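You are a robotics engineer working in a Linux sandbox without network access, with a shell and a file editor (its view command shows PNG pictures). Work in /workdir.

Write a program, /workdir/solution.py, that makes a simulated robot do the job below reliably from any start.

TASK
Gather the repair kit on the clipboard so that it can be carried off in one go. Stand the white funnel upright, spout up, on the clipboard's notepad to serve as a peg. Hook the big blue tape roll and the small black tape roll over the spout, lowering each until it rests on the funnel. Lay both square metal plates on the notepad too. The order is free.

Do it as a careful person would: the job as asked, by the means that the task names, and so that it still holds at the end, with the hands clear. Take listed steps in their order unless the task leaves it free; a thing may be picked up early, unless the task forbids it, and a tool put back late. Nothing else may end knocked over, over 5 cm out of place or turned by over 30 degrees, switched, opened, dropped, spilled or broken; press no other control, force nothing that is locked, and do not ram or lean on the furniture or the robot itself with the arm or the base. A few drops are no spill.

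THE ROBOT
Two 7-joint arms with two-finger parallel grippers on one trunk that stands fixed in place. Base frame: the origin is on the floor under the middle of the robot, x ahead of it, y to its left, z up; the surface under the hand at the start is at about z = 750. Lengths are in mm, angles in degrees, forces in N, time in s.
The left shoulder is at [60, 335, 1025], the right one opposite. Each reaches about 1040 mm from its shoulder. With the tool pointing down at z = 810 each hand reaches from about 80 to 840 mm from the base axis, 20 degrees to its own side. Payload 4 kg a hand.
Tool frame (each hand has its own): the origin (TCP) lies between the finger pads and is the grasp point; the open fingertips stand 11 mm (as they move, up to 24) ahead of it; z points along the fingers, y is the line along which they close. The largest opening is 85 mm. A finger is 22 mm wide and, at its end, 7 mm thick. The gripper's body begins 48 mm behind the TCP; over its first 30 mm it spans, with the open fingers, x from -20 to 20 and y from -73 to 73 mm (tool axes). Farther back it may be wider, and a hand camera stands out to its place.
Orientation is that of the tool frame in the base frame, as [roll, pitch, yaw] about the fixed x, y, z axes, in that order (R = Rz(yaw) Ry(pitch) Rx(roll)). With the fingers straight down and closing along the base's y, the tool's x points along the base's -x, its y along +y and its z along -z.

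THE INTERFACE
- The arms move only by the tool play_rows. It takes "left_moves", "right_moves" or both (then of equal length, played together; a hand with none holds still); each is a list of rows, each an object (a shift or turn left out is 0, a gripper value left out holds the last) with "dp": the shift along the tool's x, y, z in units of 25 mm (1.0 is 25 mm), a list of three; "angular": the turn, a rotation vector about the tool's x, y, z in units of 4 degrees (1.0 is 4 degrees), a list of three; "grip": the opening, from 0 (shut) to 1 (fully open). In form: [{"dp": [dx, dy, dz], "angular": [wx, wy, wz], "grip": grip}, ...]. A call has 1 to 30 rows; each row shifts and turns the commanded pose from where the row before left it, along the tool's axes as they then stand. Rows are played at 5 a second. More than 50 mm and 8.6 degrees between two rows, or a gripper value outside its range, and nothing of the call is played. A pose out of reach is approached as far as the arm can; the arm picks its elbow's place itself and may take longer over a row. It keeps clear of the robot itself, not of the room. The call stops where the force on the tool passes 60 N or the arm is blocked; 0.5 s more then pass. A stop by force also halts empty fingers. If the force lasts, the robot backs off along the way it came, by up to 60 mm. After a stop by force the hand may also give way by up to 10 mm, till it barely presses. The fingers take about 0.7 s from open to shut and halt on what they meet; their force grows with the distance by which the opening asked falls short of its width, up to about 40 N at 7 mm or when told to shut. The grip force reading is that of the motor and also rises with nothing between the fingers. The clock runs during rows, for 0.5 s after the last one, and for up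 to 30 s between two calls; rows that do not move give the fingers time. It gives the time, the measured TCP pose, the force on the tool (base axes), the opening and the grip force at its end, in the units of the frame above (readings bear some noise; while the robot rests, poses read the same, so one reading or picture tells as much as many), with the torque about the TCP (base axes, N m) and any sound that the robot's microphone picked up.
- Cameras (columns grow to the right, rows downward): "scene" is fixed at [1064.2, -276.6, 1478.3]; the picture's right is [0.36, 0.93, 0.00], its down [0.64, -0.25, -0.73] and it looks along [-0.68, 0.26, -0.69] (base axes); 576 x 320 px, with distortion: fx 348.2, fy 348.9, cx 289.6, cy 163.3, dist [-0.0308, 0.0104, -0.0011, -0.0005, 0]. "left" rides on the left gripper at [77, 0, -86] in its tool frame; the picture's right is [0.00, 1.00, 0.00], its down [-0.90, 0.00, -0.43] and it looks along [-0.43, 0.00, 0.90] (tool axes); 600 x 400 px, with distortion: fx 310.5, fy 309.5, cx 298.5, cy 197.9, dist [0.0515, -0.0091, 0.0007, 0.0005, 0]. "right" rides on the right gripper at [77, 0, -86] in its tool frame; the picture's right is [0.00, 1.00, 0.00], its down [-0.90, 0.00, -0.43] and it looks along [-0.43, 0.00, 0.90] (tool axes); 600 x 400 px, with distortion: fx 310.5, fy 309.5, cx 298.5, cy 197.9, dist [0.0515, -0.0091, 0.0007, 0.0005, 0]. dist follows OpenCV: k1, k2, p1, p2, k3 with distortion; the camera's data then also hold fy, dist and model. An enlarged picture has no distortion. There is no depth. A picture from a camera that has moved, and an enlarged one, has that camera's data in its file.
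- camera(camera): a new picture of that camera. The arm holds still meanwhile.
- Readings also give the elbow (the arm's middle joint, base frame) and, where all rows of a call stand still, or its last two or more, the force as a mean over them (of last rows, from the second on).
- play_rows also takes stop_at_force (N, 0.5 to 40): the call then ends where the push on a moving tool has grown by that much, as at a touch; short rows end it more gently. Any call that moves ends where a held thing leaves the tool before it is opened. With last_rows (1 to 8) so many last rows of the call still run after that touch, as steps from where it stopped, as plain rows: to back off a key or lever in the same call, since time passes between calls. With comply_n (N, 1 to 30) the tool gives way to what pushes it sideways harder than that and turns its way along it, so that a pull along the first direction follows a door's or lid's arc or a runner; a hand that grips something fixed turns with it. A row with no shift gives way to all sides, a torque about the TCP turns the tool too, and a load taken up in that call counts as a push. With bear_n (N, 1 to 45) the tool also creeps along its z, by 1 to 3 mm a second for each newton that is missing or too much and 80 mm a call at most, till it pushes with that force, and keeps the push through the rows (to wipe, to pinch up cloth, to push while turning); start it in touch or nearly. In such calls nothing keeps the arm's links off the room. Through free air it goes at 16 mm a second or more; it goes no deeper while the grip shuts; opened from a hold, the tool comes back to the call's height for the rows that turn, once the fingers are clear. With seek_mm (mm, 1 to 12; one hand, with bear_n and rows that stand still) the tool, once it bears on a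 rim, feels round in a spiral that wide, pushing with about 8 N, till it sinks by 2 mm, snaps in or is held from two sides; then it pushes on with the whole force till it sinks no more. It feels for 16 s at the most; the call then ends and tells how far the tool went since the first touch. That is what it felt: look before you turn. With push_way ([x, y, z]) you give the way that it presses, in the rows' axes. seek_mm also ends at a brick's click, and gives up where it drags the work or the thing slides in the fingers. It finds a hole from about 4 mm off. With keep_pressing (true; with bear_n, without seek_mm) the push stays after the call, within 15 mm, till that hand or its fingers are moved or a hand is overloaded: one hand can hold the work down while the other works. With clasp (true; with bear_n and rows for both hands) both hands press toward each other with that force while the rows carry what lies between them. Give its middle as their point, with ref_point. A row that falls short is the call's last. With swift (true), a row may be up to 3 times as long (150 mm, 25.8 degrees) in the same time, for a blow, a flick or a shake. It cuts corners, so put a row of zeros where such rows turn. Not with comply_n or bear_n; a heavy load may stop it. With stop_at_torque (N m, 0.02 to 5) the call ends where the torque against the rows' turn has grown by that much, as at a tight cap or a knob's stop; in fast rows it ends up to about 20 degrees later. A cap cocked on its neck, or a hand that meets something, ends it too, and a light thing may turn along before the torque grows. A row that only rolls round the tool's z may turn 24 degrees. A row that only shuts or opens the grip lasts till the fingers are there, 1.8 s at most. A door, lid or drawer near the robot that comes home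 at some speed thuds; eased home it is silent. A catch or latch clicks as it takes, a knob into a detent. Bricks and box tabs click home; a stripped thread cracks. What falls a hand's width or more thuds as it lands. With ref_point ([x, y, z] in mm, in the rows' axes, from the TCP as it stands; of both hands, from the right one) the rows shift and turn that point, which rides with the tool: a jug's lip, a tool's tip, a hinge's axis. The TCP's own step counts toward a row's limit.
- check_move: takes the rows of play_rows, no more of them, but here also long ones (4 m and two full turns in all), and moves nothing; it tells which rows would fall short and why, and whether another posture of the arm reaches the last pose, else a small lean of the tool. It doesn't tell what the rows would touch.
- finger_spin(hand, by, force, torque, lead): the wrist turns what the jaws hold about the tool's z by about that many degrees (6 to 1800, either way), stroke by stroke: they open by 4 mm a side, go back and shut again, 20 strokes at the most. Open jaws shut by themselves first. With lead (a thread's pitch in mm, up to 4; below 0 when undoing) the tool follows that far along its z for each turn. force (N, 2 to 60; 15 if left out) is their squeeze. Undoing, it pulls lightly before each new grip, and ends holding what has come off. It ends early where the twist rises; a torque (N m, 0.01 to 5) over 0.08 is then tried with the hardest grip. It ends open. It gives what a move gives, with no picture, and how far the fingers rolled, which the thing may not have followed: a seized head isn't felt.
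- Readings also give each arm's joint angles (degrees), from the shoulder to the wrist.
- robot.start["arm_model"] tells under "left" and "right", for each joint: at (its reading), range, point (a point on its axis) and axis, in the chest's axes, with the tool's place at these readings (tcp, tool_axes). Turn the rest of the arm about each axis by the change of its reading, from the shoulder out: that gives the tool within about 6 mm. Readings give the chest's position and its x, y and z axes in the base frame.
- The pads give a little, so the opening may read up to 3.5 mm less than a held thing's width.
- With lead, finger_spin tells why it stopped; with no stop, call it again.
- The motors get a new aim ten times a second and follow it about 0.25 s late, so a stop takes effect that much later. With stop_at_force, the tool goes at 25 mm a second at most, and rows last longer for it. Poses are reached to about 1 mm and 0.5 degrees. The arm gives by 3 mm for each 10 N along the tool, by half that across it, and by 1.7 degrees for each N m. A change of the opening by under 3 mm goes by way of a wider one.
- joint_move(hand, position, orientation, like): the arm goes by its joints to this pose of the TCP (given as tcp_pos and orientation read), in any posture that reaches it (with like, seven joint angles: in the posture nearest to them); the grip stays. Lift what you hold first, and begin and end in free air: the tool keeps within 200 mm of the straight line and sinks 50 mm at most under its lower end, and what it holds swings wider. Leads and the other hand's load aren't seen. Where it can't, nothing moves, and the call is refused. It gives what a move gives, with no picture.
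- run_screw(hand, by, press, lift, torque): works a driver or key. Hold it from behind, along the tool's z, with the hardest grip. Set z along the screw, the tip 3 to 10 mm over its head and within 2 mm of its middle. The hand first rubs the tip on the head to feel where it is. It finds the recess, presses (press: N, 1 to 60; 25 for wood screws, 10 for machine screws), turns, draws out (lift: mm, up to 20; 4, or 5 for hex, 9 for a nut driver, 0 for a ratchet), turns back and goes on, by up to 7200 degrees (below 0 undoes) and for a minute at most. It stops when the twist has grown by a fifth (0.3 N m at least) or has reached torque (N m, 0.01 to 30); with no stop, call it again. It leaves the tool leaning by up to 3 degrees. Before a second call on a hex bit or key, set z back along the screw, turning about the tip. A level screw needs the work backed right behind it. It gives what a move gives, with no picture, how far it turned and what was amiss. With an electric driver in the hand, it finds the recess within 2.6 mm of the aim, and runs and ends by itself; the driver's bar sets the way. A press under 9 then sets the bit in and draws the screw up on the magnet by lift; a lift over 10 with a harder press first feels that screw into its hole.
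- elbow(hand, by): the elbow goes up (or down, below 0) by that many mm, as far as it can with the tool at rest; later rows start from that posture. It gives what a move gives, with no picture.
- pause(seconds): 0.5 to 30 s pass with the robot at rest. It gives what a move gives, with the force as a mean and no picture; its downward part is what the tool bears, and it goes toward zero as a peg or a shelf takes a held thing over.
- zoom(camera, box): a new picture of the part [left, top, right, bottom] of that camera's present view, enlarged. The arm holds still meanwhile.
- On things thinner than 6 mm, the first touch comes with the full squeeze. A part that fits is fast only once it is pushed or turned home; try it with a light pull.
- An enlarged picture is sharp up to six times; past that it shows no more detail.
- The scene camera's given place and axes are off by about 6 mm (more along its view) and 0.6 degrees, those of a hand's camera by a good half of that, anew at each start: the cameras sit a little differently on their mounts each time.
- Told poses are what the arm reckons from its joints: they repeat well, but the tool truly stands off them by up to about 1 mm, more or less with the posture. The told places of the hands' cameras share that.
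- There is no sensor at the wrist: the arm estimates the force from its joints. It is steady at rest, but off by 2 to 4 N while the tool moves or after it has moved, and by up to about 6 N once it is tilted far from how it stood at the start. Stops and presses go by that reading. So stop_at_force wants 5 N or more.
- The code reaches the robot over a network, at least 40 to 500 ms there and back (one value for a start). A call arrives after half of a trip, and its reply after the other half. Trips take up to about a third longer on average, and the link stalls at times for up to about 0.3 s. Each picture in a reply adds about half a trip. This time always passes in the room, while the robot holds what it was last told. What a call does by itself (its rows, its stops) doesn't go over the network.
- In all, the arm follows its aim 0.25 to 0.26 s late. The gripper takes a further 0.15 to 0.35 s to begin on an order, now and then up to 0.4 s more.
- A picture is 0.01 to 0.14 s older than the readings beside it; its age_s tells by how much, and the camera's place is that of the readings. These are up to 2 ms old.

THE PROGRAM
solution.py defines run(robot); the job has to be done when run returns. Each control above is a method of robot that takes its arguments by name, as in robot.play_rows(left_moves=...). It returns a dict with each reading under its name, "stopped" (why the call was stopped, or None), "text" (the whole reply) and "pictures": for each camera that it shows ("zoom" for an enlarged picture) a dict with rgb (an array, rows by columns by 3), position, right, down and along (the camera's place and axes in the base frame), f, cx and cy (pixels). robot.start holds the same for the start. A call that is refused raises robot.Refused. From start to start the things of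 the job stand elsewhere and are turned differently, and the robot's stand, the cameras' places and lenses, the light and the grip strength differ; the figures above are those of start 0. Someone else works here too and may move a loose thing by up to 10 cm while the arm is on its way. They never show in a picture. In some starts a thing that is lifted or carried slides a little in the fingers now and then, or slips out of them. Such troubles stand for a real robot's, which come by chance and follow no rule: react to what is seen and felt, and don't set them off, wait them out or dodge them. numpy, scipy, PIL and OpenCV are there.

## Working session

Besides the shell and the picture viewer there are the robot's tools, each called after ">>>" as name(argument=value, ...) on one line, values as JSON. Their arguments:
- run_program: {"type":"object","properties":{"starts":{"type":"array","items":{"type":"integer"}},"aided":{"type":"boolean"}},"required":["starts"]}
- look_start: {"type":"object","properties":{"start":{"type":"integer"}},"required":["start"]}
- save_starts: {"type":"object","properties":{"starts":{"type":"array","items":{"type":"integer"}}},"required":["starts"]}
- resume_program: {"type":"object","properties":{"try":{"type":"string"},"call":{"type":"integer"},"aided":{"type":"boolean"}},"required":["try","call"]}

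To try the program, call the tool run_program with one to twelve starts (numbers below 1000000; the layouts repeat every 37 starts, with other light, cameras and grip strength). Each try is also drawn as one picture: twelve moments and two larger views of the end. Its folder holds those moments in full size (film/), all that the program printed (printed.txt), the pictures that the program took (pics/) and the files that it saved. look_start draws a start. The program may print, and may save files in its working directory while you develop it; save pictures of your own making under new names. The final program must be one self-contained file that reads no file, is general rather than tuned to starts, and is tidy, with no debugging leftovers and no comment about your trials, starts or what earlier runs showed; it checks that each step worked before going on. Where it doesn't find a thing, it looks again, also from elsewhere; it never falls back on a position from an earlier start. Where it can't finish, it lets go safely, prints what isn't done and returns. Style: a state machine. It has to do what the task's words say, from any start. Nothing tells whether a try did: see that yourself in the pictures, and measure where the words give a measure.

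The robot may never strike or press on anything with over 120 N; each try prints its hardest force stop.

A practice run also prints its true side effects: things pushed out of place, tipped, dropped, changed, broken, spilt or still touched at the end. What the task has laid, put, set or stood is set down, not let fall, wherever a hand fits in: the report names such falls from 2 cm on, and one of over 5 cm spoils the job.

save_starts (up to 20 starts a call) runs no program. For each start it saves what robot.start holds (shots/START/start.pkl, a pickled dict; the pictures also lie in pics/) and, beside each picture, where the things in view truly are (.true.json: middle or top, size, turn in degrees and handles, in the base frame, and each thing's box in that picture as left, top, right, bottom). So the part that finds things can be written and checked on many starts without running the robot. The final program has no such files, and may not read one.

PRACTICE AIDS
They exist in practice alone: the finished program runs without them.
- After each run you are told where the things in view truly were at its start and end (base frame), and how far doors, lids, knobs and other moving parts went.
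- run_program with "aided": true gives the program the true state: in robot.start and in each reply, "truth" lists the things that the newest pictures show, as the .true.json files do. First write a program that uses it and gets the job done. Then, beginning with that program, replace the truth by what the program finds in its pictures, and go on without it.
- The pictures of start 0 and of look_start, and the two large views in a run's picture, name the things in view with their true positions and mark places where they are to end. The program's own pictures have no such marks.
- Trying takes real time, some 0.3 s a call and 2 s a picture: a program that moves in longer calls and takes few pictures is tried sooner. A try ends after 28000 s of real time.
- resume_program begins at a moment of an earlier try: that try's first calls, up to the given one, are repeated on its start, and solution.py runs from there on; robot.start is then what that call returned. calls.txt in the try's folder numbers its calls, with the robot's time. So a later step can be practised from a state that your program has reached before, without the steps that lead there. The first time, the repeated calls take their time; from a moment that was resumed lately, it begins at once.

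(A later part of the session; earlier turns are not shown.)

>>> run_program(starts=[1046,1047,1048,1049,1050,1051,1052,1053,1054])

```text
start 1046: the program ran to its end; ended at 408 s after 195 calls; force stops 0; side effects: none; picture: runs/028_start1046/film.png
truly, at the start (base frame, mm): funnel middle [651.0, -111.0, 812.0], turned -6.0 degrees; notepad middle [388.0, -260.0, 760.0], turned 94.0 degrees; masking tape middle [380.0, -20.0, 762.0], turned 90.0 degrees; insulating tape middle [550.0, 84.0, 759.0], turned 161.0 degrees; adapter plate middle [332.0, 112.0, 757.0], turned 175.0 degrees; adapter plate middle [435.0, 268.0, 757.0], turned 153.0 degrees; clipboard middle [397.0, -275.0, 756.0], turned 92.0 degrees; clipboard clip middle [401.0, -394.0, 769.0], turned to -0.4 degrees (shut 0.0, open 45.0); spray bottle trigger middle [737.0, 250.0, 975.0], turned to -0.0 degrees (shut 0.0, open 20.0); lid middle [730.0, -280.0, 829.0], turned 90.0 degrees; lid middle [780.0, 150.0, 958.0], turned 90.0 degrees; spray bottle middle [700.0, 250.0, 885.0], turned -180.0 degrees; hex key middle [640.0, 70.0, 752.0], turned 100.0 degrees; black air line middle [357.0, 304.0, 753.0]; lid middle [800.0, 50.0, 958.0], turned 90.0 degrees; sprinkle jar middle [730.0, -280.0, 791.0], turned 90.0 degrees
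truly, at the end (base frame, mm): funnel middle [404.0, -300.0, 828.0], turned -17.0 degrees; notepad middle [388.0, -260.0, 760.0], turned 94.0 degrees; masking tape middle [394.0, -297.0, 812.0], turned 92.0 degrees; insulating tape middle [395.0, -297.0, 837.0], turned 161.0 degrees; adapter plate middle [432.0, -167.0, 773.0], turned -177.0 degrees; adapter plate middle [334.0, -168.0, 773.0], turned -177.0 degrees; grey data lead middle [471.0, -755.0, 752.0]; clipboard clip middle [401.0, -394.0, 769.0], turned to -0.4 degrees (shut 0.0, open 45.0); black air line middle [357.0, 304.0, 753.0]
truly, parts that move: clipboard clip turns from 0 (shut) to 45 (open) degrees: -0.4 at the start, -0.4 to -0.4 on the way, -0.4 at the end; spray bottle trigger turns from 0 (shut) to 20 (open) degrees: -0 at the start, -0 to -0 on the way, -0 at the end; dial turns from 0 (shut) to 355 (open) degrees: 0 at the start, 0 to 0 on the way, 0 at the end
approach: the plate is not where it was expected
The repair kit is gathered on the clipboard.

start 1047: the program ran to its end; ended at 334 s after 167 calls; force stops 0; side effects: none; picture: runs/028_start1047/film.png
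truly, at the start (base frame, mm): funnel middle [632.0, -103.0, 812.0], turned 168.0 degrees; notepad middle [388.0, -260.0, 760.0], turned 94.0 degrees; masking tape middle [411.0, -12.0, 762.0], turned 173.0 degrees; insulating tape middle [583.0, 166.0, 759.0], turned -68.0 degrees; adapter plate middle [295.0, 150.0, 757.0], turned 98.0 degrees; adapter plate middle [429.0, 225.0, 757.0], turned 9.0 degrees; clipboard middle [397.0, -275.0, 756.0], turned 92.0 degrees; lid middle [730.0, -280.0, 829.0], turned 90.0 degrees; spray bottle trigger middle [737.0, 250.0, 975.0], turned to -0.0 degrees (shut 0.0, open 20.0); clipboard clip middle [401.0, -394.0, 769.0], turned to -0.4 degrees (shut 0.0, open 45.0); sprinkle jar middle [730.0, -280.0, 791.0], turned 90.0 degrees; black air line middle [355.0, 301.0, 753.0]; lid middle [780.0, 150.0, 958.0], turned 90.0 degrees; spray bottle middle [700.0, 250.0, 885.0], turned -180.0 degrees; lid middle [800.0, 50.0, 958.0], turned 90.0 degrees; hex key middle [640.0, 70.0, 752.0], turned 100.0 degrees
truly, at the end (base frame, mm): funnel middle [380.0, -296.0, 828.0], turned 163.0 degrees; notepad middle [388.0, -260.0, 760.0], turned 94.0 degrees; masking tape middle [389.0, -299.0, 812.0], turned 170.0 degrees; insulating tape middle [390.0, -300.0, 837.0], turned -62.0 degrees; adapter plate middle [433.0, -164.0, 773.0], turned 93.0 degrees; adapter plate middle [335.0, -171.0, 773.0], turned 4.0 degrees; grey data lead middle [471.0, -755.0, 752.0]; clipboard clip middle [401.0, -394.0, 769.0], turned to -0.4 degrees (shut 0.0, open 45.0); black air line middle [355.0, 301.0, 753.0]
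truly, parts that move: spray bottle trigger turns from 0 (shut) to 20 (open) degrees: -0 at the start, -0 to -0 on the way, -0 at the end; clipboard clip turns from 0 (shut) to 45 (open) degrees: -0.4 at the start, -0.6 to -0.4 on the way, -0.4 at the end; dial turns from 0 (shut) to 355 (open) degrees: 0 at the start, 0 to 0 on the way, 0 at the end; kitchen scale tare button slides from 0 (shut) to 2 (open) mm: -0 at the start, -0 to -0 on the way, -0 at the end
The repair kit is gathered on the clipboard.

start 1048: the program ran to its end; ended at 402 s after 194 calls; force stops 0; side effects: none; picture: runs/028_start1048/film.png
truly, at the start (base frame, mm): funnel middle [711.0, -113.0, 812.0], turned 74.0 degrees; notepad middle [438.0, -310.0, 760.0], turned 94.0 degrees; masking tape middle [339.0, -63.0, 762.0], turned -168.0 degrees; insulating tape middle [572.0, -11.0, 759.0], turned 37.0 degrees; adapter plate middle [450.0, 83.0, 757.0], turned 0.0 degrees; adapter plate middle [589.0, 164.0, 757.0], turned 176.0 degrees; clipboard middle [447.0, -325.0, 756.0], turned 92.0 degrees; clipboard clip middle [451.0, -444.0, 769.0], turned to -0.4 degrees (shut 0.0, open 45.0); black air line middle [405.0, 252.0, 753.0]; spray bottle middle [750.0, 200.0, 885.0], turned -180.0 degrees; lid middle [830.0, 100.0, 958.0], turned 90.0 degrees; lid middle [780.0, -330.0, 829.0], turned 90.0 degrees; hex key middle [690.0, 20.0, 752.0], turned 100.0 degrees; lid middle [850.0, 0.0, 958.0], turned 90.0 degrees
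truly, at the end (base frame, mm): funnel middle [450.0, -341.0, 828.0], turned 67.0 degrees; notepad middle [438.0, -310.0, 760.0], turned 94.0 degrees; masking tape middle [445.0, -350.0, 811.0], turned -143.0 degrees; insulating tape middle [447.0, -351.0, 837.0], turned 36.0 degrees; adapter plate middle [484.0, -215.0, 773.0], turned 3.0 degrees; adapter plate middle [385.0, -221.0, 773.0], turned -176.0 degrees; clipboard clip middle [451.0, -444.0, 769.0], turned to -0.4 degrees (shut 0.0, open 45.0); grey data lead middle [521.0, -805.0, 752.0]
truly, parts that move: clipboard clip turns from 0 (shut) to 45 (open) degrees: -0.4 at the start, -0.6 to -0.4 on the way, -0.4 at the end; spray bottle trigger turns from 0 (shut) to 20 (open) degrees: -0 at the start, -0 to -0 on the way, -0 at the end; dial turns from 0 (shut) to 355 (open) degrees: 0 at the start, 0 to 0 on the way, 0 at the end
approach: the plate is not where it was expected
The repair kit is gathered on the clipboard.

start 1049: the program ran to its end; ended at 458 s after 229 calls; force stops 0; side effects: none; picture: runs/028_start1049/film.png
truly, at the start (base frame, mm): funnel middle [650.0, -211.0, 812.0], turned -84.0 degrees; notepad middle [438.0, -260.0, 760.0], turned 94.0 degrees; masking tape middle [430.0, -20.0, 762.0], turned 90.0 degrees; insulating tape middle [710.0, -53.0, 759.0], turned -102.0 degrees; adapter plate middle [528.0, 131.0, 757.0], turned -150.0 degrees; adapter plate middle [492.0, 256.0, 757.0], turned 50.0 degrees; clipboard middle [447.0, -275.0, 756.0], turned 92.0 degrees; clipboard clip middle [451.0, -394.0, 769.0], turned to -0.4 degrees (shut 0.0, open 45.0); black air line middle [405.0, 302.0, 753.0]; hex key middle [690.0, 70.0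, 752.0], turned 100.0 degrees; lid middle [850.0, 50.0, 958.0], turned 90.0 degrees; spray bottle middle [750.0, 250.0, 885.0], turned -180.0 degrees
truly, at the end (base frame, mm): funnel middle [445.0, -309.0, 828.0], turned -90.0 degrees; notepad middle [438.0, -260.0, 760.0], turned 94.0 degrees; masking tape middle [446.0, -299.0, 812.0], turned 95.0 degrees; insulating tape middle [445.0, -299.0, 837.0], turned -106.0 degrees; adapter plate middle [481.0, -166.0, 773.0], turned -176.0 degrees; adapter plate middle [383.0, -173.0, 773.0], turned 93.0 degrees; grey data lead middle [521.0, -755.0, 752.0]; clipboard clip middle [451.0, -394.0, 769.0], turned to -0.4 degrees (shut 0.0, open 45.0); black air line middle [405.0, 302.0, 753.0]
truly, parts that move: clipboard clip turns from 0 (shut) to 45 (open) degrees: -0.4 at the start, -0.6 to -0.4 on the way, -0.4 at the end; spray bottle trigger turns from 0 (shut) to 20 (open) degrees: -0 at the start, -0 to -0 on the way, -0 at the end; dial turns from 0 (shut) to 355 (open) degrees: 0 at the start, 0 to 0 on the way, 0 at the end
carry: stopped in row 6 (left hand): the held thing left the tool; the commanded pose is now the measured one
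approach: the black tape roll is not where it was expected
The repair kit is gathered on the clipboard.

start 1050: the program ran to its end; ended at 356 s after 167 calls; force stops 0; side effects: none; picture: runs/028_start1050/film.png
truly, at the start (base frame, mm): funnel middle [701.0, -206.0, 812.0], turned 21.0 degrees; notepad middle [438.0, -310.0, 760.0], turned 94.0 degrees; masking tape middle [430.0, -70.0, 762.0], turned 90.0 degrees; insulating tape middle [625.0, -19.0, 759.0], turned -172.0 degrees; adapter plate middle [333.0, 47.0, 757.0], turned -3.0 degrees; adapter plate middle [651.0, 161.0, 757.0], turned -161.0 degrees; clipboard middle [447.0, -325.0, 756.0], turned 92.0 degrees; clipboard clip middle [451.0, -444.0, 769.0], turned to -0.4 degrees (shut 0.0, open 45.0); black air line middle [407.0, 256.0, 753.0]; spray bottle trigger middle [787.0, 200.0, 975.0], turned to -0.0 degrees (shut 0.0, open 20.0); spray bottle middle [750.0, 200.0, 885.0], turned 180.0 degrees; lid middle [830.0, 100.0, 958.0], turned 90.0 degrees; hex key middle [690.0, 20.0, 752.0], turned 100.0 degrees; lid middle [850.0, 0.0, 958.0], turned 90.0 degrees; lid middle [780.0, -330.0, 829.0], turned 90.0 degrees; chocolate mix bottle middle [830.0, 100.0, 856.0], turned 90.0 degrees
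truly, at the end (base frame, mm): funnel middle [450.0, -341.0, 828.0], turned 14.0 degrees; notepad middle [438.0, -310.0, 760.0], turned 94.0 degrees; masking tape middle [441.0, -343.0, 812.0], turned 93.0 degrees; insulating tape middle [440.0, -343.0, 837.0], turned -172.0 degrees; adapter plate middle [379.0, -221.0, 773.0], turned 4.0 degrees; adapter plate middle [479.0, -215.0, 773.0], turned -177.0 degrees; clipboard clip middle [451.0, -444.0, 769.0], turned to -0.4 degrees (shut 0.0, open 45.0); grey data lead middle [521.0, -805.0, 752.0]
truly, parts that move: clipboard clip turns from 0 (shut) to 45 (open) degrees: -0.4 at the start, -0.6 to -0.4 on the way, -0.4 at the end; spray bottle trigger turns from 0 (shut) to 20 (open) degrees: -0 at the start, -0 to -0 on the way, -0 at the end; dial turns from 0 (shut) to 355 (open) degrees: 0 at the start, 0 to 0 on the way, 0 at the end
The repair kit is gathered on the clipboard.

start 1051: the program ran to its end; ended at 316 s after 164 calls; force stops 0; side effects: none; picture: runs/028_start1051/film.png
truly, at the start (base frame, mm): funnel middle [760.0, -95.0, 812.0], turned 104.0 degrees; notepad middle [488.0, -260.0, 760.0], turned 94.0 degrees; masking tape middle [532.0, 123.0, 762.0], turned -122.0 degrees; insulating tape middle [635.0, -10.0, 759.0], turned 13.0 degrees; adapter plate middle [380.0, 133.0, 757.0], turned 18.0 degrees; adapter plate middle [418.0, 261.0, 757.0], turned -5.0 degrees; clipboard middle [497.0, -275.0, 756.0], turned 92.0 degrees; clipboard clip middle [501.0, -395.0, 769.0], turned to -0.4 degrees (shut 0.0, open 45.0); black air line middle [455.0, 301.0, 753.0]; lid middle [830.0, -280.0, 829.0], turned 90.0 degrees; sprinkle jar middle [830.0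, -280.0, 791.0], turned 90.0 degrees; spray bottle middle [800.0, 250.0, 885.0], turned 180.0 degrees
truly, at the end (base frame, mm): funnel middle [486.0, -282.0, 828.0], turned 97.0 degrees; notepad middle [488.0, -260.0, 760.0], turned 93.0 degrees; masking tape middle [488.0, -292.0, 812.0], turned -119.0 degrees; insulating tape middle [488.0, -292.0, 837.0], turned 12.0 degrees; adapter plate middle [534.0, -164.0, 773.0], turned 4.0 degrees; adapter plate middle [434.0, -171.0, 773.0], turned 4.0 degrees; grey data lead middle [571.0, -755.0, 752.0]; clipboard clip middle [501.0, -394.0, 769.0], turned to -0.4 degrees (shut 0.0, open 45.0); black air line middle [455.0, 301.0, 753.0]
truly, parts that move: clipboard clip turns from 0 (shut) to 45 (open) degrees: -0.4 at the start, -0.6 to -0.4 on the way, -0.4 at the end; dial turns from 0 (shut) to 355 (open) degrees: 0 at the start, 0 to 0 on the way, 0 at the end
The repair kit is gathered on the clipboard.

start 1052: the program ran to its end; ended at 339 s after 166 calls; force stops 0; side effects: none; picture: runs/028_start1052/film.png
truly, at the start (base frame, mm): funnel middle [701.0, -299.0, 812.0], turned -178.0 degrees; notepad middle [488.0, -310.0, 760.0], turned 94.0 degrees; masking tape middle [460.0, -7.0, 762.0], turned 86.0 degrees; insulating tape middle [753.0, -71.0, 759.0], turned 8.0 degrees; adapter plate middle [606.0, 89.0, 757.0], turned 71.0 degrees; adapter plate middle [486.0, 206.0, 757.0], turned 50.0 degrees; clipboard clip middle [501.0, -445.0, 769.0], turned to -0.4 degrees (shut 0.0, open 45.0); clipboard middle [497.0, -325.0, 756.0], turned 92.0 degrees; black air line middle [455.0, 251.0, 753.0]; spray bottle trigger middle [837.0, 200.0, 975.0], turned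 to -0.0 degrees (shut 0.0, open 20.0)
truly, at the end (base frame, mm): funnel middle [483.0, -346.0, 828.0], turned 176.0 degrees; notepad middle [488.0, -310.0, 760.0], turned 93.0 degrees; masking tape middle [493.0, -347.0, 811.0], turned 86.0 degrees; insulating tape middle [493.0, -346.0, 837.0], turned 3.0 degrees; adapter plate middle [435.0, -224.0, 773.0], turned 94.0 degrees; adapter plate middle [534.0, -215.0, 773.0], turned 4.0 degrees; clipboard clip middle [501.0, -445.0, 769.0], turned to -0.4 degrees (shut 0.0, open 45.0); grey data lead middle [571.0, -805.0, 752.0]
truly, parts that move: clipboard clip turns from 0 (shut) to 45 (open) degrees: -0.4 at the start, -0.6 to -0.4 on the way, -0.4 at the end; spray bottle trigger turns from 0 (shut) to 20 (open) degrees: -0 at the start, -0 to -0 on the way, -0 at the end; dial turns from 0 (shut) to 355 (open) degrees: 0 at the start, 0 to 0 on the way, 0 at the end; kitchen scale tare button slides from 0 (shut) to 2 (open) mm: -0 at the start, -0 to -0 on the way, -0 at the end
The repair kit is gathered on the clipboard.

start 1053: the program ran to its end; ended at 436 s after 191 calls; force stops 0; side effects: none; picture: runs/028_start1053/film.png
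truly, at the start (base frame, mm): funnel middle [641.0, -41.0, 812.0], turned -84.0 degrees; notepad middle [388.0, -210.0, 760.0], turned 94.0 degrees; masking tape middle [333.0, 59.0, 762.0], turned 10.0 degrees; insulating tape middle [520.0, 50.0, 759.0], turned 90.0 degrees; adapter plate middle [316.0, 199.0, 757.0], turned 85.0 degrees; adapter plate middle [504.0, 189.0, 757.0], turned 156.0 degrees; clipboard middle [397.0, -225.0, 756.0], turned 92.0 degrees; clipboard clip middle [401.0, -344.0, 769.0], turned to -0.4 degrees (shut 0.0, open 45.0); black air line middle [355.0, 351.0, 753.0]; spray bottle middle [700.0, 300.0, 885.0], turned -180.0 degrees; lid middle [730.0, -230.0, 829.0], turned 90.0 degrees; lid middle [800.0, 100.0, 958.0], turned 90.0 degrees
truly, at the end (base frame, mm): funnel middle [386.0, -259.0, 828.0], turned -88.0 degrees; notepad middle [388.0, -210.0, 760.0], turned 94.0 degrees; masking tape middle [386.0, -250.0, 812.0], turned 8.0 degrees; insulating tape middle [385.0, -249.0, 837.0], turned 92.0 degrees; adapter plate middle [434.0, -115.0, 773.0], turned 4.0 degrees; adapter plate middle [335.0, -121.0, 773.0], turned -176.0 degrees; grey data lead middle [471.0, -705.0, 752.0]; black air line middle [355.0, 351.0, 753.0]; clipboard clip middle [401.0, -344.0, 769.0], turned to -0.4 degrees (shut 0.0, open 45.0)
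truly, parts that move: clipboard clip turns from 0 (shut) to 45 (open) degrees: -0.4 at the start, -0.6 to -0.4 on the way, -0.4 at the end; dial turns from 0 (shut) to 355 (open) degrees: 0 at the start, 0 to 0 on the way, 0 at the end; spray bottle trigger turns from 0 (shut) to 20 (open) degrees: -0 at the start, -0 to -0 on the way, -0 at the end; kitchen scale tare button slides from 0 (shut) to 2 (open) mm: -0 at the start, -0 to -0 on the way, -0 at the end
approach: the funnel is not where it was expected
The repair kit is gathered on the clipboard.

start 1054: the program ran to its end; ended at 335 s after 168 calls; force stops 0; side effects: none; picture: runs/028_start1054/film.png
truly, at the start (base frame, mm): funnel middle [690.0, -99.0, 812.0], turned -102.0 degrees; notepad middle [438.0, -210.0, 760.0], turned 94.0 degrees; masking tape middle [410.0, 31.0, 762.0], turned -97.0 degrees; insulating tape middle [639.0, 222.0, 759.0], turned 26.0 degrees; adapter plate middle [362.0, 164.0, 757.0], turned 171.0 degrees; adapter plate middle [517.0, 208.0, 757.0], turned 174.0 degrees; clipboard middle [447.0, -225.0, 756.0], turned 92.0 degrees; clipboard clip middle [451.0, -344.0, 769.0], turned to -0.4 degrees (shut 0.0, open 45.0); black air line middle [405.0, 352.0, 753.0]; spray bottle trigger middle [787.0, 300.0, 975.0], turned to -0.0 degrees (shut 0.0, open 20.0); lid middle [780.0, -230.0, 829.0], turned 90.0 degrees; spray bottle middle [750.0, 300.0, 885.0], turned -180.0 degrees; lid middle [830.0, 200.0, 958.0], turned 90.0 degrees; sprinkle jar middle [780.0, -230.0, 791.0], turned 90.0 degrees
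truly, at the end (base frame, mm): funnel middle [434.0, -254.0, 828.0], turned -107.0 degrees; notepad middle [438.0, -210.0, 760.0], turned 94.0 degrees; masking tape middle [438.0, -244.0, 812.0], turned -100.0 degrees; insulating tape middle [437.0, -244.0, 837.0], turned 27.0 degrees; adapter plate middle [384.0, -120.0, 773.0], turned -177.0 degrees; adapter plate middle [486.0, -114.0, 773.0], turned -176.0 degrees; grey data lead middle [521.0, -705.0, 752.0]; black air line middle [405.0, 352.0, 753.0]; clipboard clip middle [451.0, -344.0, 769.0], turned to -0.4 degrees (shut 0.0, open 45.0)
truly, parts that move: clipboard clip turns from 0 (shut) to 45 (open) degrees: -0.4 at the start, -0.6 to -0.4 on the way, -0.4 at the end; spray bottle trigger turns from 0 (shut) to 20 (open) degrees: -0 at the start, -0 to -0 on the way, -0 at the end; dial turns from 0 (shut) to 355 (open) degrees: 0 at the start, 0 to 0 on the way, 0 at the end
The repair kit is gathered on the clipboard.
```

```bash
cd /workdir; cmp solution.py dev/final_v2.py && echo same; wc solution.py; cat dev/ends.py
```

```text
same
 1463  8124 68073 solution.py
import sys,glob,json,cv2,numpy as np
ends={1000:(442,-296),1003:(441,-297),1006:(442,-302),1009:(390,-300),1012:(439,-299),1015:(486,-345),1018:(444,-295),1021:(395,-346),1024:(441,-299),1027:(490,-295)}
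tiles=[]
for s,(x,y) in ends.items():
    d=glob.glob(f'runs/018_start{s}')[0]
    best=None
    for j in sorted(glob.glob(d+'/pics/*.json'))[-10:]:
        c=json.load(open(j)); g=lambda *k:next(np.array(c[n],float) for n in k if n in c)
        v=np.array([x-4,y+55,800])-g('position'); z=v@g('along')
        u=np.array([v@g('right')/z*g('f','fx')+g('cx'),v@g('down')/z*g('f','fx')+g('cy')])
        e=np.hypot(*(u-[300,130]))
        if z>0 and (best is None or e<best[0]): best=e,j,u
    im=cv2.imread(best[1][:-4]+'png'); t=cv2.resize(cv2.getRectSubPix(im,(260,260),tuple(map(float,best[2]))),(340,340),interpolation=cv2.INTER_CUBIC)
    cv2.putText(t,str(s),(5,20),0,.7,(0,255,255),2); tiles.append(t)
cv2.imwrite('/tmp/ends18.png',np.vstack([np.hstack(tiles[:5]),np.hstack(tiles[5:])]))
```

>>> run_program(starts=[1055,1056,1057,1058,1059,1060,1061,1062,1063,1064])

```text
start 1055: the program ran to its end; ended at 342 s after 166 calls; force stops 0; side effects: none; picture: runs/029_start1055/film.png
truly, at the start (base frame, mm): funnel middle [735.0, -160.0, 812.0], turned -90.0 degrees; notepad middle [438.0, -260.0, 760.0], turned 94.0 degrees; masking tape middle [457.0, -27.0, 762.0], turned 5.0 degrees; insulating tape middle [618.0, -20.0, 759.0], turned 103.0 degrees; adapter plate middle [371.0, 114.0, 757.0], turned 74.0 degrees; adapter plate middle [518.0, 216.0, 757.0], turned 8.0 degrees; clipboard middle [447.0, -275.0, 756.0], turned 92.0 degrees; black air line middle [405.0, 301.0, 753.0]; clipboard clip middle [451.0, -395.0, 769.0], turned to -0.4 degrees (shut 0.0, open 45.0); spray bottle middle [750.0, 250.0, 885.0], turned 180.0 degrees; hex key middle [690.0, 70.0, 752.0], turned 100.0 degrees; lid middle [850.0, 50.0, 958.0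], turned 90.0 degrees; lid middle [780.0, -280.0, 829.0], turned 90.0 degrees
truly, at the end (base frame, mm): funnel middle [447.0, -309.0, 828.0], turned -98.0 degrees; notepad middle [438.0, -260.0, 760.0], turned 93.0 degrees; masking tape middle [447.0, -299.0, 813.0], turned 6.0 degrees; insulating tape middle [448.0, -300.0, 837.0], turned 104.0 degrees; adapter plate middle [481.0, -165.0, 773.0], turned 4.0 degrees; adapter plate middle [385.0, -171.0, 773.0], turned 3.0 degrees; grey data lead middle [521.0, -755.0, 752.0]; clipboard clip middle [451.0, -395.0, 769.0], turned to -0.4 degrees (shut 0.0, open 45.0); black air line middle [405.0, 301.0, 753.0]
truly, parts that move: clipboard clip turns from 0 (shut) to 45 (open) degrees: -0.4 at the start, -0.6 to -0.4 on the way, -0.4 at the end; dial turns from 0 (shut) to 355 (open) degrees: 0 at the start, 0 to 0 on the way, 0 at the end
The repair kit is gathered on the clipboard.

start 1056: the program ran to its end; ended at 561 s after 240 calls; force stops 0; side effects: none; picture: runs/029_start1056/film.png
truly, at the start (base frame, mm): funnel middle [663.0, -276.0, 812.0], turned 93.0 degrees; notepad middle [438.0, -310.0, 760.0], turned 94.0 degrees; masking tape middle [386.0, -26.0, 762.0], turned -3.0 degrees; insulating tape middle [601.0, -96.0, 759.0], turned -136.0 degrees; adapter plate middle [345.0, 100.0, 757.0], turned 98.0 degrees; adapter plate middle [414.0, 203.0, 757.0], turned 152.0 degrees; clipboard clip middle [451.0, -444.0, 769.0], turned to -0.4 degrees (shut 0.0, open 45.0); clipboard middle [447.0, -325.0, 756.0], turned 92.0 degrees; lid middle [780.0, -330.0, 829.0], turned 90.0 degrees; sprinkle jar middle [780.0, -330.0, 791.0], turned 90.0 degrees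; spray bottle trigger middle [787.0, 200.0, 975.0], turned to -0.0 degrees (shut 0.0, open 20.0); black air line middle [409.0, 267.0, 753.0]; lid middle [830.0, 100.0, 958.0], turned 90.0 degrees; spray bottle middle [750.0, 200.0, 885.0], turned -180.0 degrees; kitchen scale middle [850.0, -510.0, 759.0], turned 90.0 degrees; lid middle [850.0, 0.0, 958.0], turned 90.0 degrees
truly, at the end (base frame, mm): funnel middle [441.0, -335.0, 828.0], turned 86.0 degrees; notepad middle [438.0, -310.0, 760.0], turned 94.0 degrees; masking tape middle [440.0, -346.0, 811.0], turned 23.0 degrees; insulating tape middle [441.0, -345.0, 837.0], turned -135.0 degrees; adapter plate middle [384.0, -225.0, 773.0], turned 94.0 degrees; adapter plate middle [483.0, -215.0, 773.0], turned -176.0 degrees; clipboard clip middle [451.0, -444.0, 769.0], turned to -0.4 degrees (shut 0.0, open 45.0); grey data lead middle [521.0, -805.0, 752.0]
truly, parts that move: clipboard clip turns from 0 (shut) to 45 (open) degrees: -0.4 at the start, -0.4 to -0.4 on the way, -0.4 at the end; spray bottle trigger turns from 0 (shut) to 20 (open) degrees: -0 at the start, -0 to -0 on the way, -0 at the end; dial turns from 0 (shut) to 355 (open) degrees: 0 at the start, 0 to 0 on the way, 0 at the end; kitchen scale tare button slides from 0 (shut) to 2 (open) mm: -0 at the start, -0 to -0 on the way, -0 at the end
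carry: stopped in row 7 (left hand): the held thing left the tool; the commanded pose is now the measured one
carry: stopped in row 11 (right hand): the held thing left the tool; the commanded pose is now the measured one
The repair kit is gathered on the clipboard.

start 1057: the program ran to its end; ended at 406 s after 191 calls; force stops 0; side effects: none; picture: runs/029_start1057/film.png
truly, at the start (base frame, mm): funnel middle [615.0, -220.0, 812.0], turned 90.0 degrees; notepad middle [388.0, -310.0, 760.0], turned 94.0 degrees; masking tape middle [507.0, 14.0, 762.0], turned -16.0 degrees; insulating tape middle [665.0, -90.0, 759.0], turned -144.0 degrees; adapter plate middle [332.0, 56.0, 757.0], turned 100.0 degrees; adapter plate middle [338.0, 194.0, 757.0], turned 12.0 degrees; spray bottle trigger middle [737.0, 200.0, 975.0], turned to -0.0 degrees (shut 0.0, open 20.0); lid middle [780.0, 100.0, 958.0], turned 90.0 degrees; lid middle [800.0, 0.0, 958.0], turned 90.0 degrees; spray bottle middle [700.0, 200.0, 885.0], turned -180.0 degrees; hex key middle [640.0, 20.0, 752.0], turned 100.0 degrees; chocolate mix bottle middle [780.0, 100.0, 856.0], turned 90.0 degrees; clipboard middle [397.0, -325.0, 756.0], turned 92.0 degrees; vanilla mix bottle middle [800.0, 0.0, 856.0], turned 90.0 degrees; clipboard clip middle [401.0, -444.0, 769.0], turned to -0.4 degrees (shut 0.0, open 45.0); lid middle [730.0, -330.0, 829.0], turned 90.0 degrees
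truly, at the end (base frame, mm): funnel middle [396.0, -335.0, 828.0], turned 87.0 degrees; notepad middle [388.0, -310.0, 760.0], turned 94.0 degrees; masking tape middle [395.0, -344.0, 812.0], turned -14.0 degrees; insulating tape middle [395.0, -345.0, 837.0], turned -143.0 degrees; adapter plate middle [333.0, -222.0, 773.0], turned 93.0 degrees; adapter plate middle [435.0, -214.0, 773.0], turned 4.0 degrees; clipboard clip middle [401.0, -444.0, 769.0], turned to -0.4 degrees (shut 0.0, open 45.0); grey data lead middle [471.0, -805.0, 752.0]
truly, parts that move: spray bottle trigger turns from 0 (shut) to 20 (open) degrees: -0 at the start, -0 to -0 on the way, -0 at the end; clipboard clip turns from 0 (shut) to 45 (open) degrees: -0.4 at the start, -0.4 to -0.4 on the way, -0.4 at the end; dial turns from 0 (shut) to 355 (open) degrees: 0 at the start, 0 to 0 on the way, 0 at the end
approach: the black tape roll is not where it was expected
The repair kit is gathered on the clipboard.

start 1058: the program ran to its end; ended at 326 s after 168 calls; force stops 0; side effects: none; picture: runs/029_start1058/film.png
truly, at the start (base frame, mm): funnel middle [615.0, -220.0, 812.0], turned 90.0 degrees; notepad middle [388.0, -310.0, 760.0], turned 94.0 degrees; masking tape middle [380.0, -70.0, 762.0], turned 90.0 degrees; insulating tape middle [537.0, -98.0, 759.0], turned -179.0 degrees; adapter plate middle [498.0, 72.0, 757.0], turned -126.0 degrees; adapter plate middle [280.0, 64.0, 757.0], turned 169.0 degrees; spray bottle trigger middle [737.0, 200.0, 975.0], turned to -0.0 degrees (shut 0.0, open 20.0); clipboard clip middle [401.0, -444.0, 769.0], turned to -0.4 degrees (shut 0.0, open 45.0); lid middle [780.0, 100.0, 958.0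], turned 90.0 degrees; spray bottle middle [700.0, 200.0, 885.0], turned -180.0 degrees; clipboard middle [397.0, -325.0, 756.0], turned 92.0 degrees; black air line middle [355.0, 251.0, 753.0]; lid middle [800.0, 0.0, 958.0], turned 90.0 degrees; hex key middle [640.0, 20.0, 752.0], turned 100.0 degrees; lid middle [730.0, -330.0, 829.0], turned 90.0 degrees; chocolate mix bottle middle [780.0, 100.0, 856.0], turned 90.0 degrees
truly, at the end (base frame, mm): funnel middle [393.0, -337.0, 828.0], turned 84.0 degrees; notepad middle [388.0, -310.0, 760.0], turned 94.0 degrees; masking tape middle [390.0, -346.0, 812.0], turned 92.0 degrees; insulating tape middle [392.0, -347.0, 837.0], turned -179.0 degrees; adapter plate middle [331.0, -221.0, 773.0], turned -176.0 degrees; adapter plate middle [434.0, -215.0, 773.0], turned -177.0 degrees; clipboard clip middle [401.0, -444.0, 769.0], turned to -0.4 degrees (shut 0.0, open 45.0); grey data lead middle [471.0, -805.0, 752.0]
truly, parts that move: spray bottle trigger turns from 0 (shut) to 20 (open) degrees: -0 at the start, -0 to -0 on the way, -0 at the end; clipboard clip turns from 0 (shut) to 45 (open) degrees: -0.4 at the start, -0.4 to -0.4 on the way, -0.4 at the end; dial turns from 0 (shut) to 355 (open) degrees: 0 at the start, 0 to 0 on the way, 0 at the end
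The repair kit is gathered on the clipboard.

start 1059: the program ran to its end; ended at 389 s after 200 calls; force stops 0; side effects: none; picture: runs/029_start1059/film.png
truly, at the start (base frame, mm): funnel middle [674.0, -97.0, 812.0], turned -111.0 degrees; notepad middle [438.0, -210.0, 760.0], turned 94.0 degrees; masking tape middle [447.0, 46.0, 762.0], turned -122.0 degrees; insulating tape middle [583.0, 66.0, 759.0], turned 52.0 degrees; adapter plate middle [345.0, 200.0, 757.0], turned 98.0 degrees; adapter plate middle [506.0, 235.0, 757.0], turned -15.0 degrees; clipboard clip middle [451.0, -344.0, 769.0], turned to -0.4 degrees (shut 0.0, open 45.0); clipboard middle [447.0, -225.0, 756.0], turned 92.0 degrees; lid middle [780.0, -230.0, 829.0], turned 90.0 degrees; black air line middle [405.0, 352.0, 753.0]; spray bottle trigger middle [787.0, 300.0, 975.0], turned to -0.0 degrees (shut 0.0, open 20.0); sprinkle jar middle [780.0, -230.0, 791.0], turned 90.0 degrees; lid middle [830.0, 200.0, 958.0], turned 90.0 degrees; hex key middle [690.0, 120.0, 752.0], turned 100.0 degrees; spray bottle middle [750.0, 300.0, 885.0], turned -180.0 degrees; lid middle [850.0, 100.0, 958.0], turned 90.0 degrees
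truly, at the end (base frame, mm): funnel middle [434.0, -260.0, 828.0], turned -120.0 degrees; notepad middle [438.0, -210.0, 760.0], turned 94.0 degrees; masking tape middle [440.0, -250.0, 811.0], turned -122.0 degrees; insulating tape middle [439.0, -252.0, 837.0], turned 49.0 degrees; adapter plate middle [485.0, -114.0, 773.0], turned -176.0 degrees; adapter plate middle [384.0, -120.0, 773.0], turned 3.0 degrees; grey data lead middle [521.0, -705.0, 752.0]; black air line middle [405.0, 352.0, 753.0]; clipboard clip middle [451.0, -344.0, 769.0], turned to -0.4 degrees (shut 0.0, open 45.0)
truly, parts that move: clipboard clip turns from 0 (shut) to 45 (open) degrees: -0.4 at the start, -0.4 to -0.4 on the way, -0.4 at the end; spray bottle trigger turns from 0 (shut) to 20 (open) degrees: -0 at the start, -0 to -0 on the way, -0 at the end; dial turns from 0 (shut) to 355 (open) degrees: 0 at the start, 0 to 0 on the way, 0 at the end
carry: stopped in row 9 (left hand): the held thing left the tool; the commanded pose is now the measured one
The repair kit is gathered on the clipboard.

start 1060: the program ran to its end; ended at 343 s after 166 calls; force stops 0; side effects: none; picture: runs/029_start1060/film.png
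truly, at the start (base frame, mm): funnel middle [719.0, -75.0, 812.0], turned 69.0 degrees; notepad middle [438.0, -210.0, 760.0], turned 94.0 degrees; masking tape middle [521.0, 187.0, 762.0], turned -5.0 degrees; insulating tape middle [624.0, 65.0, 759.0], turned 98.0 degrees; adapter plate middle [381.0, 151.0, 757.0], turned 12.0 degrees; adapter plate middle [382.0, 279.0, 757.0], turned 51.0 degrees; clipboard middle [447.0, -225.0, 756.0], turned 92.0 degrees; clipboard clip middle [451.0, -344.0, 769.0], turned to -0.4 degrees (shut 0.0, open 45.0); lid middle [780.0, -230.0, 829.0], turned 90.0 degrees; sprinkle jar middle [780.0, -230.0, 791.0], turned 90.0 degrees; black air line middle [407.0, 357.0, 753.0]; spray bottle trigger middle [787.0, 300.0, 975.0], turned to -0.0 degrees (shut 0.0, open 20.0); lid middle [830.0, 200.0, 958.0], turned 90.0 degrees; spray bottle middle [750.0, 300.0, 885.0], turned -180.0 degrees
truly, at the end (base frame, mm): funnel middle [446.0, -237.0, 828.0], turned 62.0 degrees; notepad middle [438.0, -210.0, 760.0], turned 94.0 degrees; masking tape middle [442.0, -245.0, 812.0], turned -3.0 degrees; insulating tape middle [442.0, -245.0, 837.0], turned 98.0 degrees; adapter plate middle [485.0, -114.0, 773.0], turned 4.0 degrees; adapter plate middle [385.0, -121.0, 773.0], turned 92.0 degrees; grey data lead middle [521.0, -705.0, 752.0]; black air line middle [407.0, 357.0, 753.0]
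truly, parts that move: clipboard clip turns from 0 (shut) to 45 (open) degrees: -0.4 at the start, -0.4 to -0.4 on the way, -0.4 at the end; spray bottle trigger turns from 0 (shut) to 20 (open) degrees: -0 at the start, -0 to -0 on the way, -0 at the end; dial turns from 0 (shut) to 355 (open) degrees: 0 at the start, 0 to 0 on the way, 0 at the end
The repair kit is gathered on the clipboard.

start 1061: the program ran to its end; ended at 461 s after 202 calls; force stops 0; side effects: none; picture: runs/029_start1061/film.png
truly, at the start (base frame, mm): funnel middle [669.0, -269.0, 812.0], turned -102.0 degrees; notepad middle [438.0, -260.0, 760.0], turned 94.0 degrees; masking tape middle [393.0, -26.0, 762.0], turned -179.0 degrees; insulating tape middle [590.0, 20.0, 759.0], turned -121.0 degrees; adapter plate middle [401.0, 107.0, 757.0], turned 108.0 degrees; adapter plate middle [423.0, 243.0, 757.0], turned -173.0 degrees; clipboard clip middle [451.0, -394.0, 769.0], turned to -0.4 degrees (shut 0.0, open 45.0); clipboard middle [447.0, -275.0, 756.0], turned 92.0 degrees; black air line middle [405.0, 302.0, 753.0]; spray bottle middle [750.0, 250.0, 885.0], turned -180.0 degrees; hex key middle [690.0, 70.0, 752.0], turned 100.0 degrees; lid middle [780.0, -280.0, 829.0], turned 90.0 degrees
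truly, at the end (base frame, mm): funnel middle [441.0, -308.0, 828.0], turned -111.0 degrees; notepad middle [438.0, -260.0, 760.0], turned 94.0 degrees; masking tape middle [443.0, -298.0, 811.0], turned -174.0 degrees; insulating tape middle [445.0, -298.0, 837.0], turned -127.0 degrees; adapter plate middle [485.0, -165.0, 773.0], turned -176.0 degrees; adapter plate middle [386.0, -171.0, 773.0], turned -177.0 degrees; grey data lead middle [521.0, -755.0, 752.0]; clipboard clip middle [451.0, -394.0, 769.0], turned to -0.4 degrees (shut 0.0, open 45.0); black air line middle [405.0, 302.0, 753.0]
truly, parts that move: clipboard clip turns from 0 (shut) to 45 (open) degrees: -0.4 at the start, -0.6 to -0.4 on the way, -0.4 at the end; dial turns from 0 (shut) to 355 (open) degrees: 0 at the start, 0 to 0 on the way, 0 at the end; spray bottle trigger turns from 0 (shut) to 20 (open) degrees: -0 at the start, -0 to -0 on the way, -0 at the end; kitchen scale tare button slides from 0 (shut) to 2 (open) mm: -0 at the start, -0 to -0 on the way, -0 at the end
carry: stopped in row 9 (left hand): the held thing left the tool; the commanded pose is now the measured one
The repair kit is gathered on the clipboard.

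start 1062: the program ran to its end; ended at 438 s after 200 calls; force stops 0; side effects: none; picture: runs/029_start1062/film.png
truly, at the start (base frame, mm): funnel middle [708.0, -148.0, 812.0], turned 179.0 degrees; notepad middle [438.0, -260.0, 760.0], turned 94.0 degrees; masking tape middle [476.0, -29.0, 762.0], turned -6.0 degrees; insulating tape middle [587.0, 157.0, 759.0], turned 1.0 degrees; adapter plate middle [426.0, 118.0, 757.0], turned -20.0 degrees; adapter plate middle [360.0, 285.0, 757.0], turned 7.0 degrees; clipboard middle [447.0, -275.0, 756.0], turned 92.0 degrees; clipboard clip middle [451.0, -395.0, 769.0], turned to -0.4 degrees (shut 0.0, open 45.0); lid middle [780.0, -280.0, 829.0], turned 90.0 degrees; sprinkle jar middle [780.0, -280.0, 791.0], turned 90.0 degrees; black air line middle [405.0, 301.0, 753.0]; spray bottle middle [750.0, 250.0, 885.0], turned 180.0 degrees
truly, at the end (base frame, mm): funnel middle [433.0, -299.0, 828.0], turned 172.0 degrees; notepad middle [438.0, -260.0, 760.0], turned 93.0 degrees; masking tape middle [443.0, -299.0, 811.0], turned -8.0 degrees; insulating tape middle [443.0, -300.0, 837.0], turned 1.0 degrees; adapter plate middle [485.0, -165.0, 773.0], turned 4.0 degrees; adapter plate middle [383.0, -170.0, 773.0], turned 3.0 degrees; grey data lead middle [521.0, -755.0, 752.0]; clipboard clip middle [451.0, -394.0, 769.0], turned to -0.4 degrees (shut 0.0, open 45.0); black air line middle [405.0, 301.0, 753.0]
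truly, parts that move: clipboard clip turns from 0 (shut) to 45 (open) degrees: -0.4 at the start, -0.4 to -0.4 on the way, -0.4 at the end; dial turns from 0 (shut) to 355 (open) degrees: 0 at the start, 0 to 0 on the way, 0 at the end; spray bottle trigger turns from 0 (shut) to 20 (open) degrees: -0 at the start, -0 to -0 on the way, -0 at the end
carry: the blue tape roll has left the fingers
The repair kit is gathered on the clipboard.

start 1063: the program ran to its end; ended at 390 s after 194 calls; force stops 0; side effects: none; picture: runs/029_start1063/film.png
truly, at the start (base frame, mm): funnel middle [708.0, -155.0, 812.0], turned -155.0 degrees; notepad middle [438.0, -310.0, 760.0], turned 94.0 degrees; masking tape middle [409.0, -67.0, 762.0], turned -3.0 degrees; insulating tape middle [572.0, 13.0, 759.0], turned 162.0 degrees; adapter plate middle [377.0, 85.0, 757.0], turned 96.0 degrees; adapter plate middle [409.0, 214.0, 757.0], turned 81.0 degrees; clipboard middle [447.0, -325.0, 756.0], turned 92.0 degrees; clipboard clip middle [451.0, -444.0, 769.0], turned to -0.4 degrees (shut 0.0, open 45.0); black air line middle [405.0, 252.0, 753.0]; spray bottle trigger middle [787.0, 200.0, 975.0], turned to -0.0 degrees (shut 0.0, open 20.0); lid middle [780.0, -330.0, 829.0], turned 90.0 degrees; spray bottle middle [750.0, 200.0, 885.0], turned -180.0 degrees; lid middle [830.0, 100.0, 958.0], turned 90.0 degrees; sprinkle jar middle [780.0, -330.0, 791.0], turned 90.0 degrees; hex key middle [690.0, 20.0, 752.0], turned 100.0 degrees; lid middle [850.0, 0.0, 958.0], turned 90.0 degrees
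truly, at the end (base frame, mm): funnel middle [431.0, -351.0, 828.0], turned -162.0 degrees; notepad middle [438.0, -310.0, 760.0], turned 94.0 degrees; masking tape middle [441.0, -348.0, 813.0], turned 2.0 degrees; insulating tape middle [440.0, -347.0, 837.0], turned 162.0 degrees; adapter plate middle [480.0, -215.0, 773.0], turned 4.0 degrees; adapter plate middle [384.0, -221.0, 773.0], turned 94.0 degrees; clipboard clip middle [451.0, -444.0, 769.0], turned to -0.4 degrees (shut 0.0, open 45.0); grey data lead middle [521.0, -805.0, 752.0]
truly, parts that move: clipboard clip turns from 0 (shut) to 45 (open) degrees: -0.4 at the start, -0.6 to -0.4 on the way, -0.4 at the end; spray bottle trigger turns from 0 (shut) to 20 (open) degrees: -0 at the start, -0 to -0 on the way, -0 at the end; dial turns from 0 (shut) to 355 (open) degrees: 0 at the start, 0 to 0 on the way, 0 at the end
approach: the blue tape roll is not where it was expected
The repair kit is gathered on the clipboard.

start 1064: the program ran to its end; ended at 646 s after 295 calls; force stops 0; side effects: none; picture: runs/029_start1064/film.png
truly, at the start (base frame, mm): funnel middle [770.0, -167.0, 812.0], turned -93.0 degrees; notepad middle [488.0, -260.0, 760.0], turned 94.0 degrees; masking tape middle [596.0, 97.0, 762.0], turned 33.0 degrees; insulating tape middle [714.0, -47.0, 759.0], turned 3.0 degrees; adapter plate middle [438.0, 127.0, 757.0], turned -61.0 degrees; adapter plate middle [518.0, 118.0, 776.0], turned -74.0 degrees; black air line middle [455.0, 301.0, 753.0]; clipboard middle [497.0, -275.0, 756.0], turned 92.0 degrees; clipboard clip middle [501.0, -395.0, 769.0], turned to -0.4 degrees (shut 0.0, open 45.0); hex key middle [740.0,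 70.0, 752.0], turned 100.0 degrees; spray bottle middle [800.0, 250.0, 885.0], turned 180.0 degrees; lid middle [880.0, 150.0, 958.0], turned 90.0 degrees
truly, at the end (base frame, mm): funnel middle [497.0, -309.0, 828.0], turned -100.0 degrees; notepad middle [488.0, -260.0, 760.0], turned 93.0 degrees; masking tape middle [499.0, -297.0, 813.0], turned 35.0 degrees; insulating tape middle [499.0, -299.0, 837.0], turned 3.0 degrees; adapter plate middle [536.0, -164.0, 773.0], turned 4.0 degrees; adapter plate middle [433.0, -169.0, 773.0], turned -86.0 degrees; grey data lead middle [571.0, -755.0, 752.0]; clipboard clip middle [501.0, -394.0, 769.0], turned to -0.4 degrees (shut 0.0, open 45.0); black air line middle [455.0, 301.0, 753.0]
truly, parts that move: clipboard clip turns from 0 (shut) to 45 (open) degrees: -0.4 at the start, -0.6 to -0.4 on the way, -0.4 at the end; dial turns from 0 (shut) to 355 (open) degrees: 0 at the start, 0 to 0 on the way, 0 at the end
carry: stopped in row 9 (right hand): the held thing left the tool; the commanded pose is now the measured one
approach: the plate is not where it was expected
carry: stopped in row 14 (left hand): the held thing left the tool; the commanded pose is now the measured one
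carry: the blue tape roll has left the fingers
The repair kit is gathered on the clipboard.
```

```bash
cd /workdir; sed -e 's/^ends=.*/ends={1055:(447,-299),1056:(440,-346),1057:(395,-344),1058:(390,-346),1059:(440,-250),1060:(442,-245),1061:(443,-298),1062:(443,-299),1063:(441,-348),1064:(499,-297)}/' -e 's/018_start/029_start/' -e 's/ends18/ends29/' dev/ends.py > dev/ends29.py && python3 dev/ends29.py; for s in 1056 1059 1061 1062 1064; do echo == $s; cat runs/029_start$s/printed.txt; grep -n -i "left the tool" runs/029_start$s/calls.txt | cut -c1-300; done; ls -d runs/*start1038; cat runs/*start1038/printed.txt; head -5 runs/029_start1064/calls.txt | cut -c1-300
```

```text
== 1056
carry: stopped in row 7 (left hand): the held thing left the tool; the commanded pose is now the measured one
carry: stopped in row 11 (right hand): the held thing left the tool; the commanded pose is now the measured one
The repair kit is gathered on the clipboard.
== 1059
carry: stopped in row 9 (left hand): the held thing left the tool; the commanded pose is now the measured one
The repair kit is gathered on the clipboard.
== 1061
carry: stopped in row 9 (left hand): the held thing left the tool; the commanded pose is now the measured one
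The repair kit is gathered on the clipboard.
== 1062
carry: the blue tape roll has left the fingers
The repair kit is gathered on the clipboard.
== 1064
carry: stopped in row 9 (right hand): the held thing left the tool; the commanded pose is now the measured one
approach: the plate is not where it was expected
carry: stopped in row 14 (left hand): the held thing left the tool; the commanded pose is now the measured one
carry: the blue tape roll has left the fingers
The repair kit is gathered on the clipboard.
runs/027_start1038
grasp: stopped in row 4 (left hand): the held thing left the tool; the commanded pose is now the measured one
recover: stopped in row 3 (left hand): the held thing left the tool; the commanded pose is now the measured one
approach: the plate is not where it was expected
carry: stopped in row 10 (right hand): the held thing left the tool; the commanded pose is now the measured one
lower: the blue tape roll did not come to rest in its place
The repair kit is gathered on the clipboard.
1 1.4 s play_rows
2 2.9 s play_rows
3 3.2 s camera
4 3.5 s camera
5 6.1 s play_rows
```

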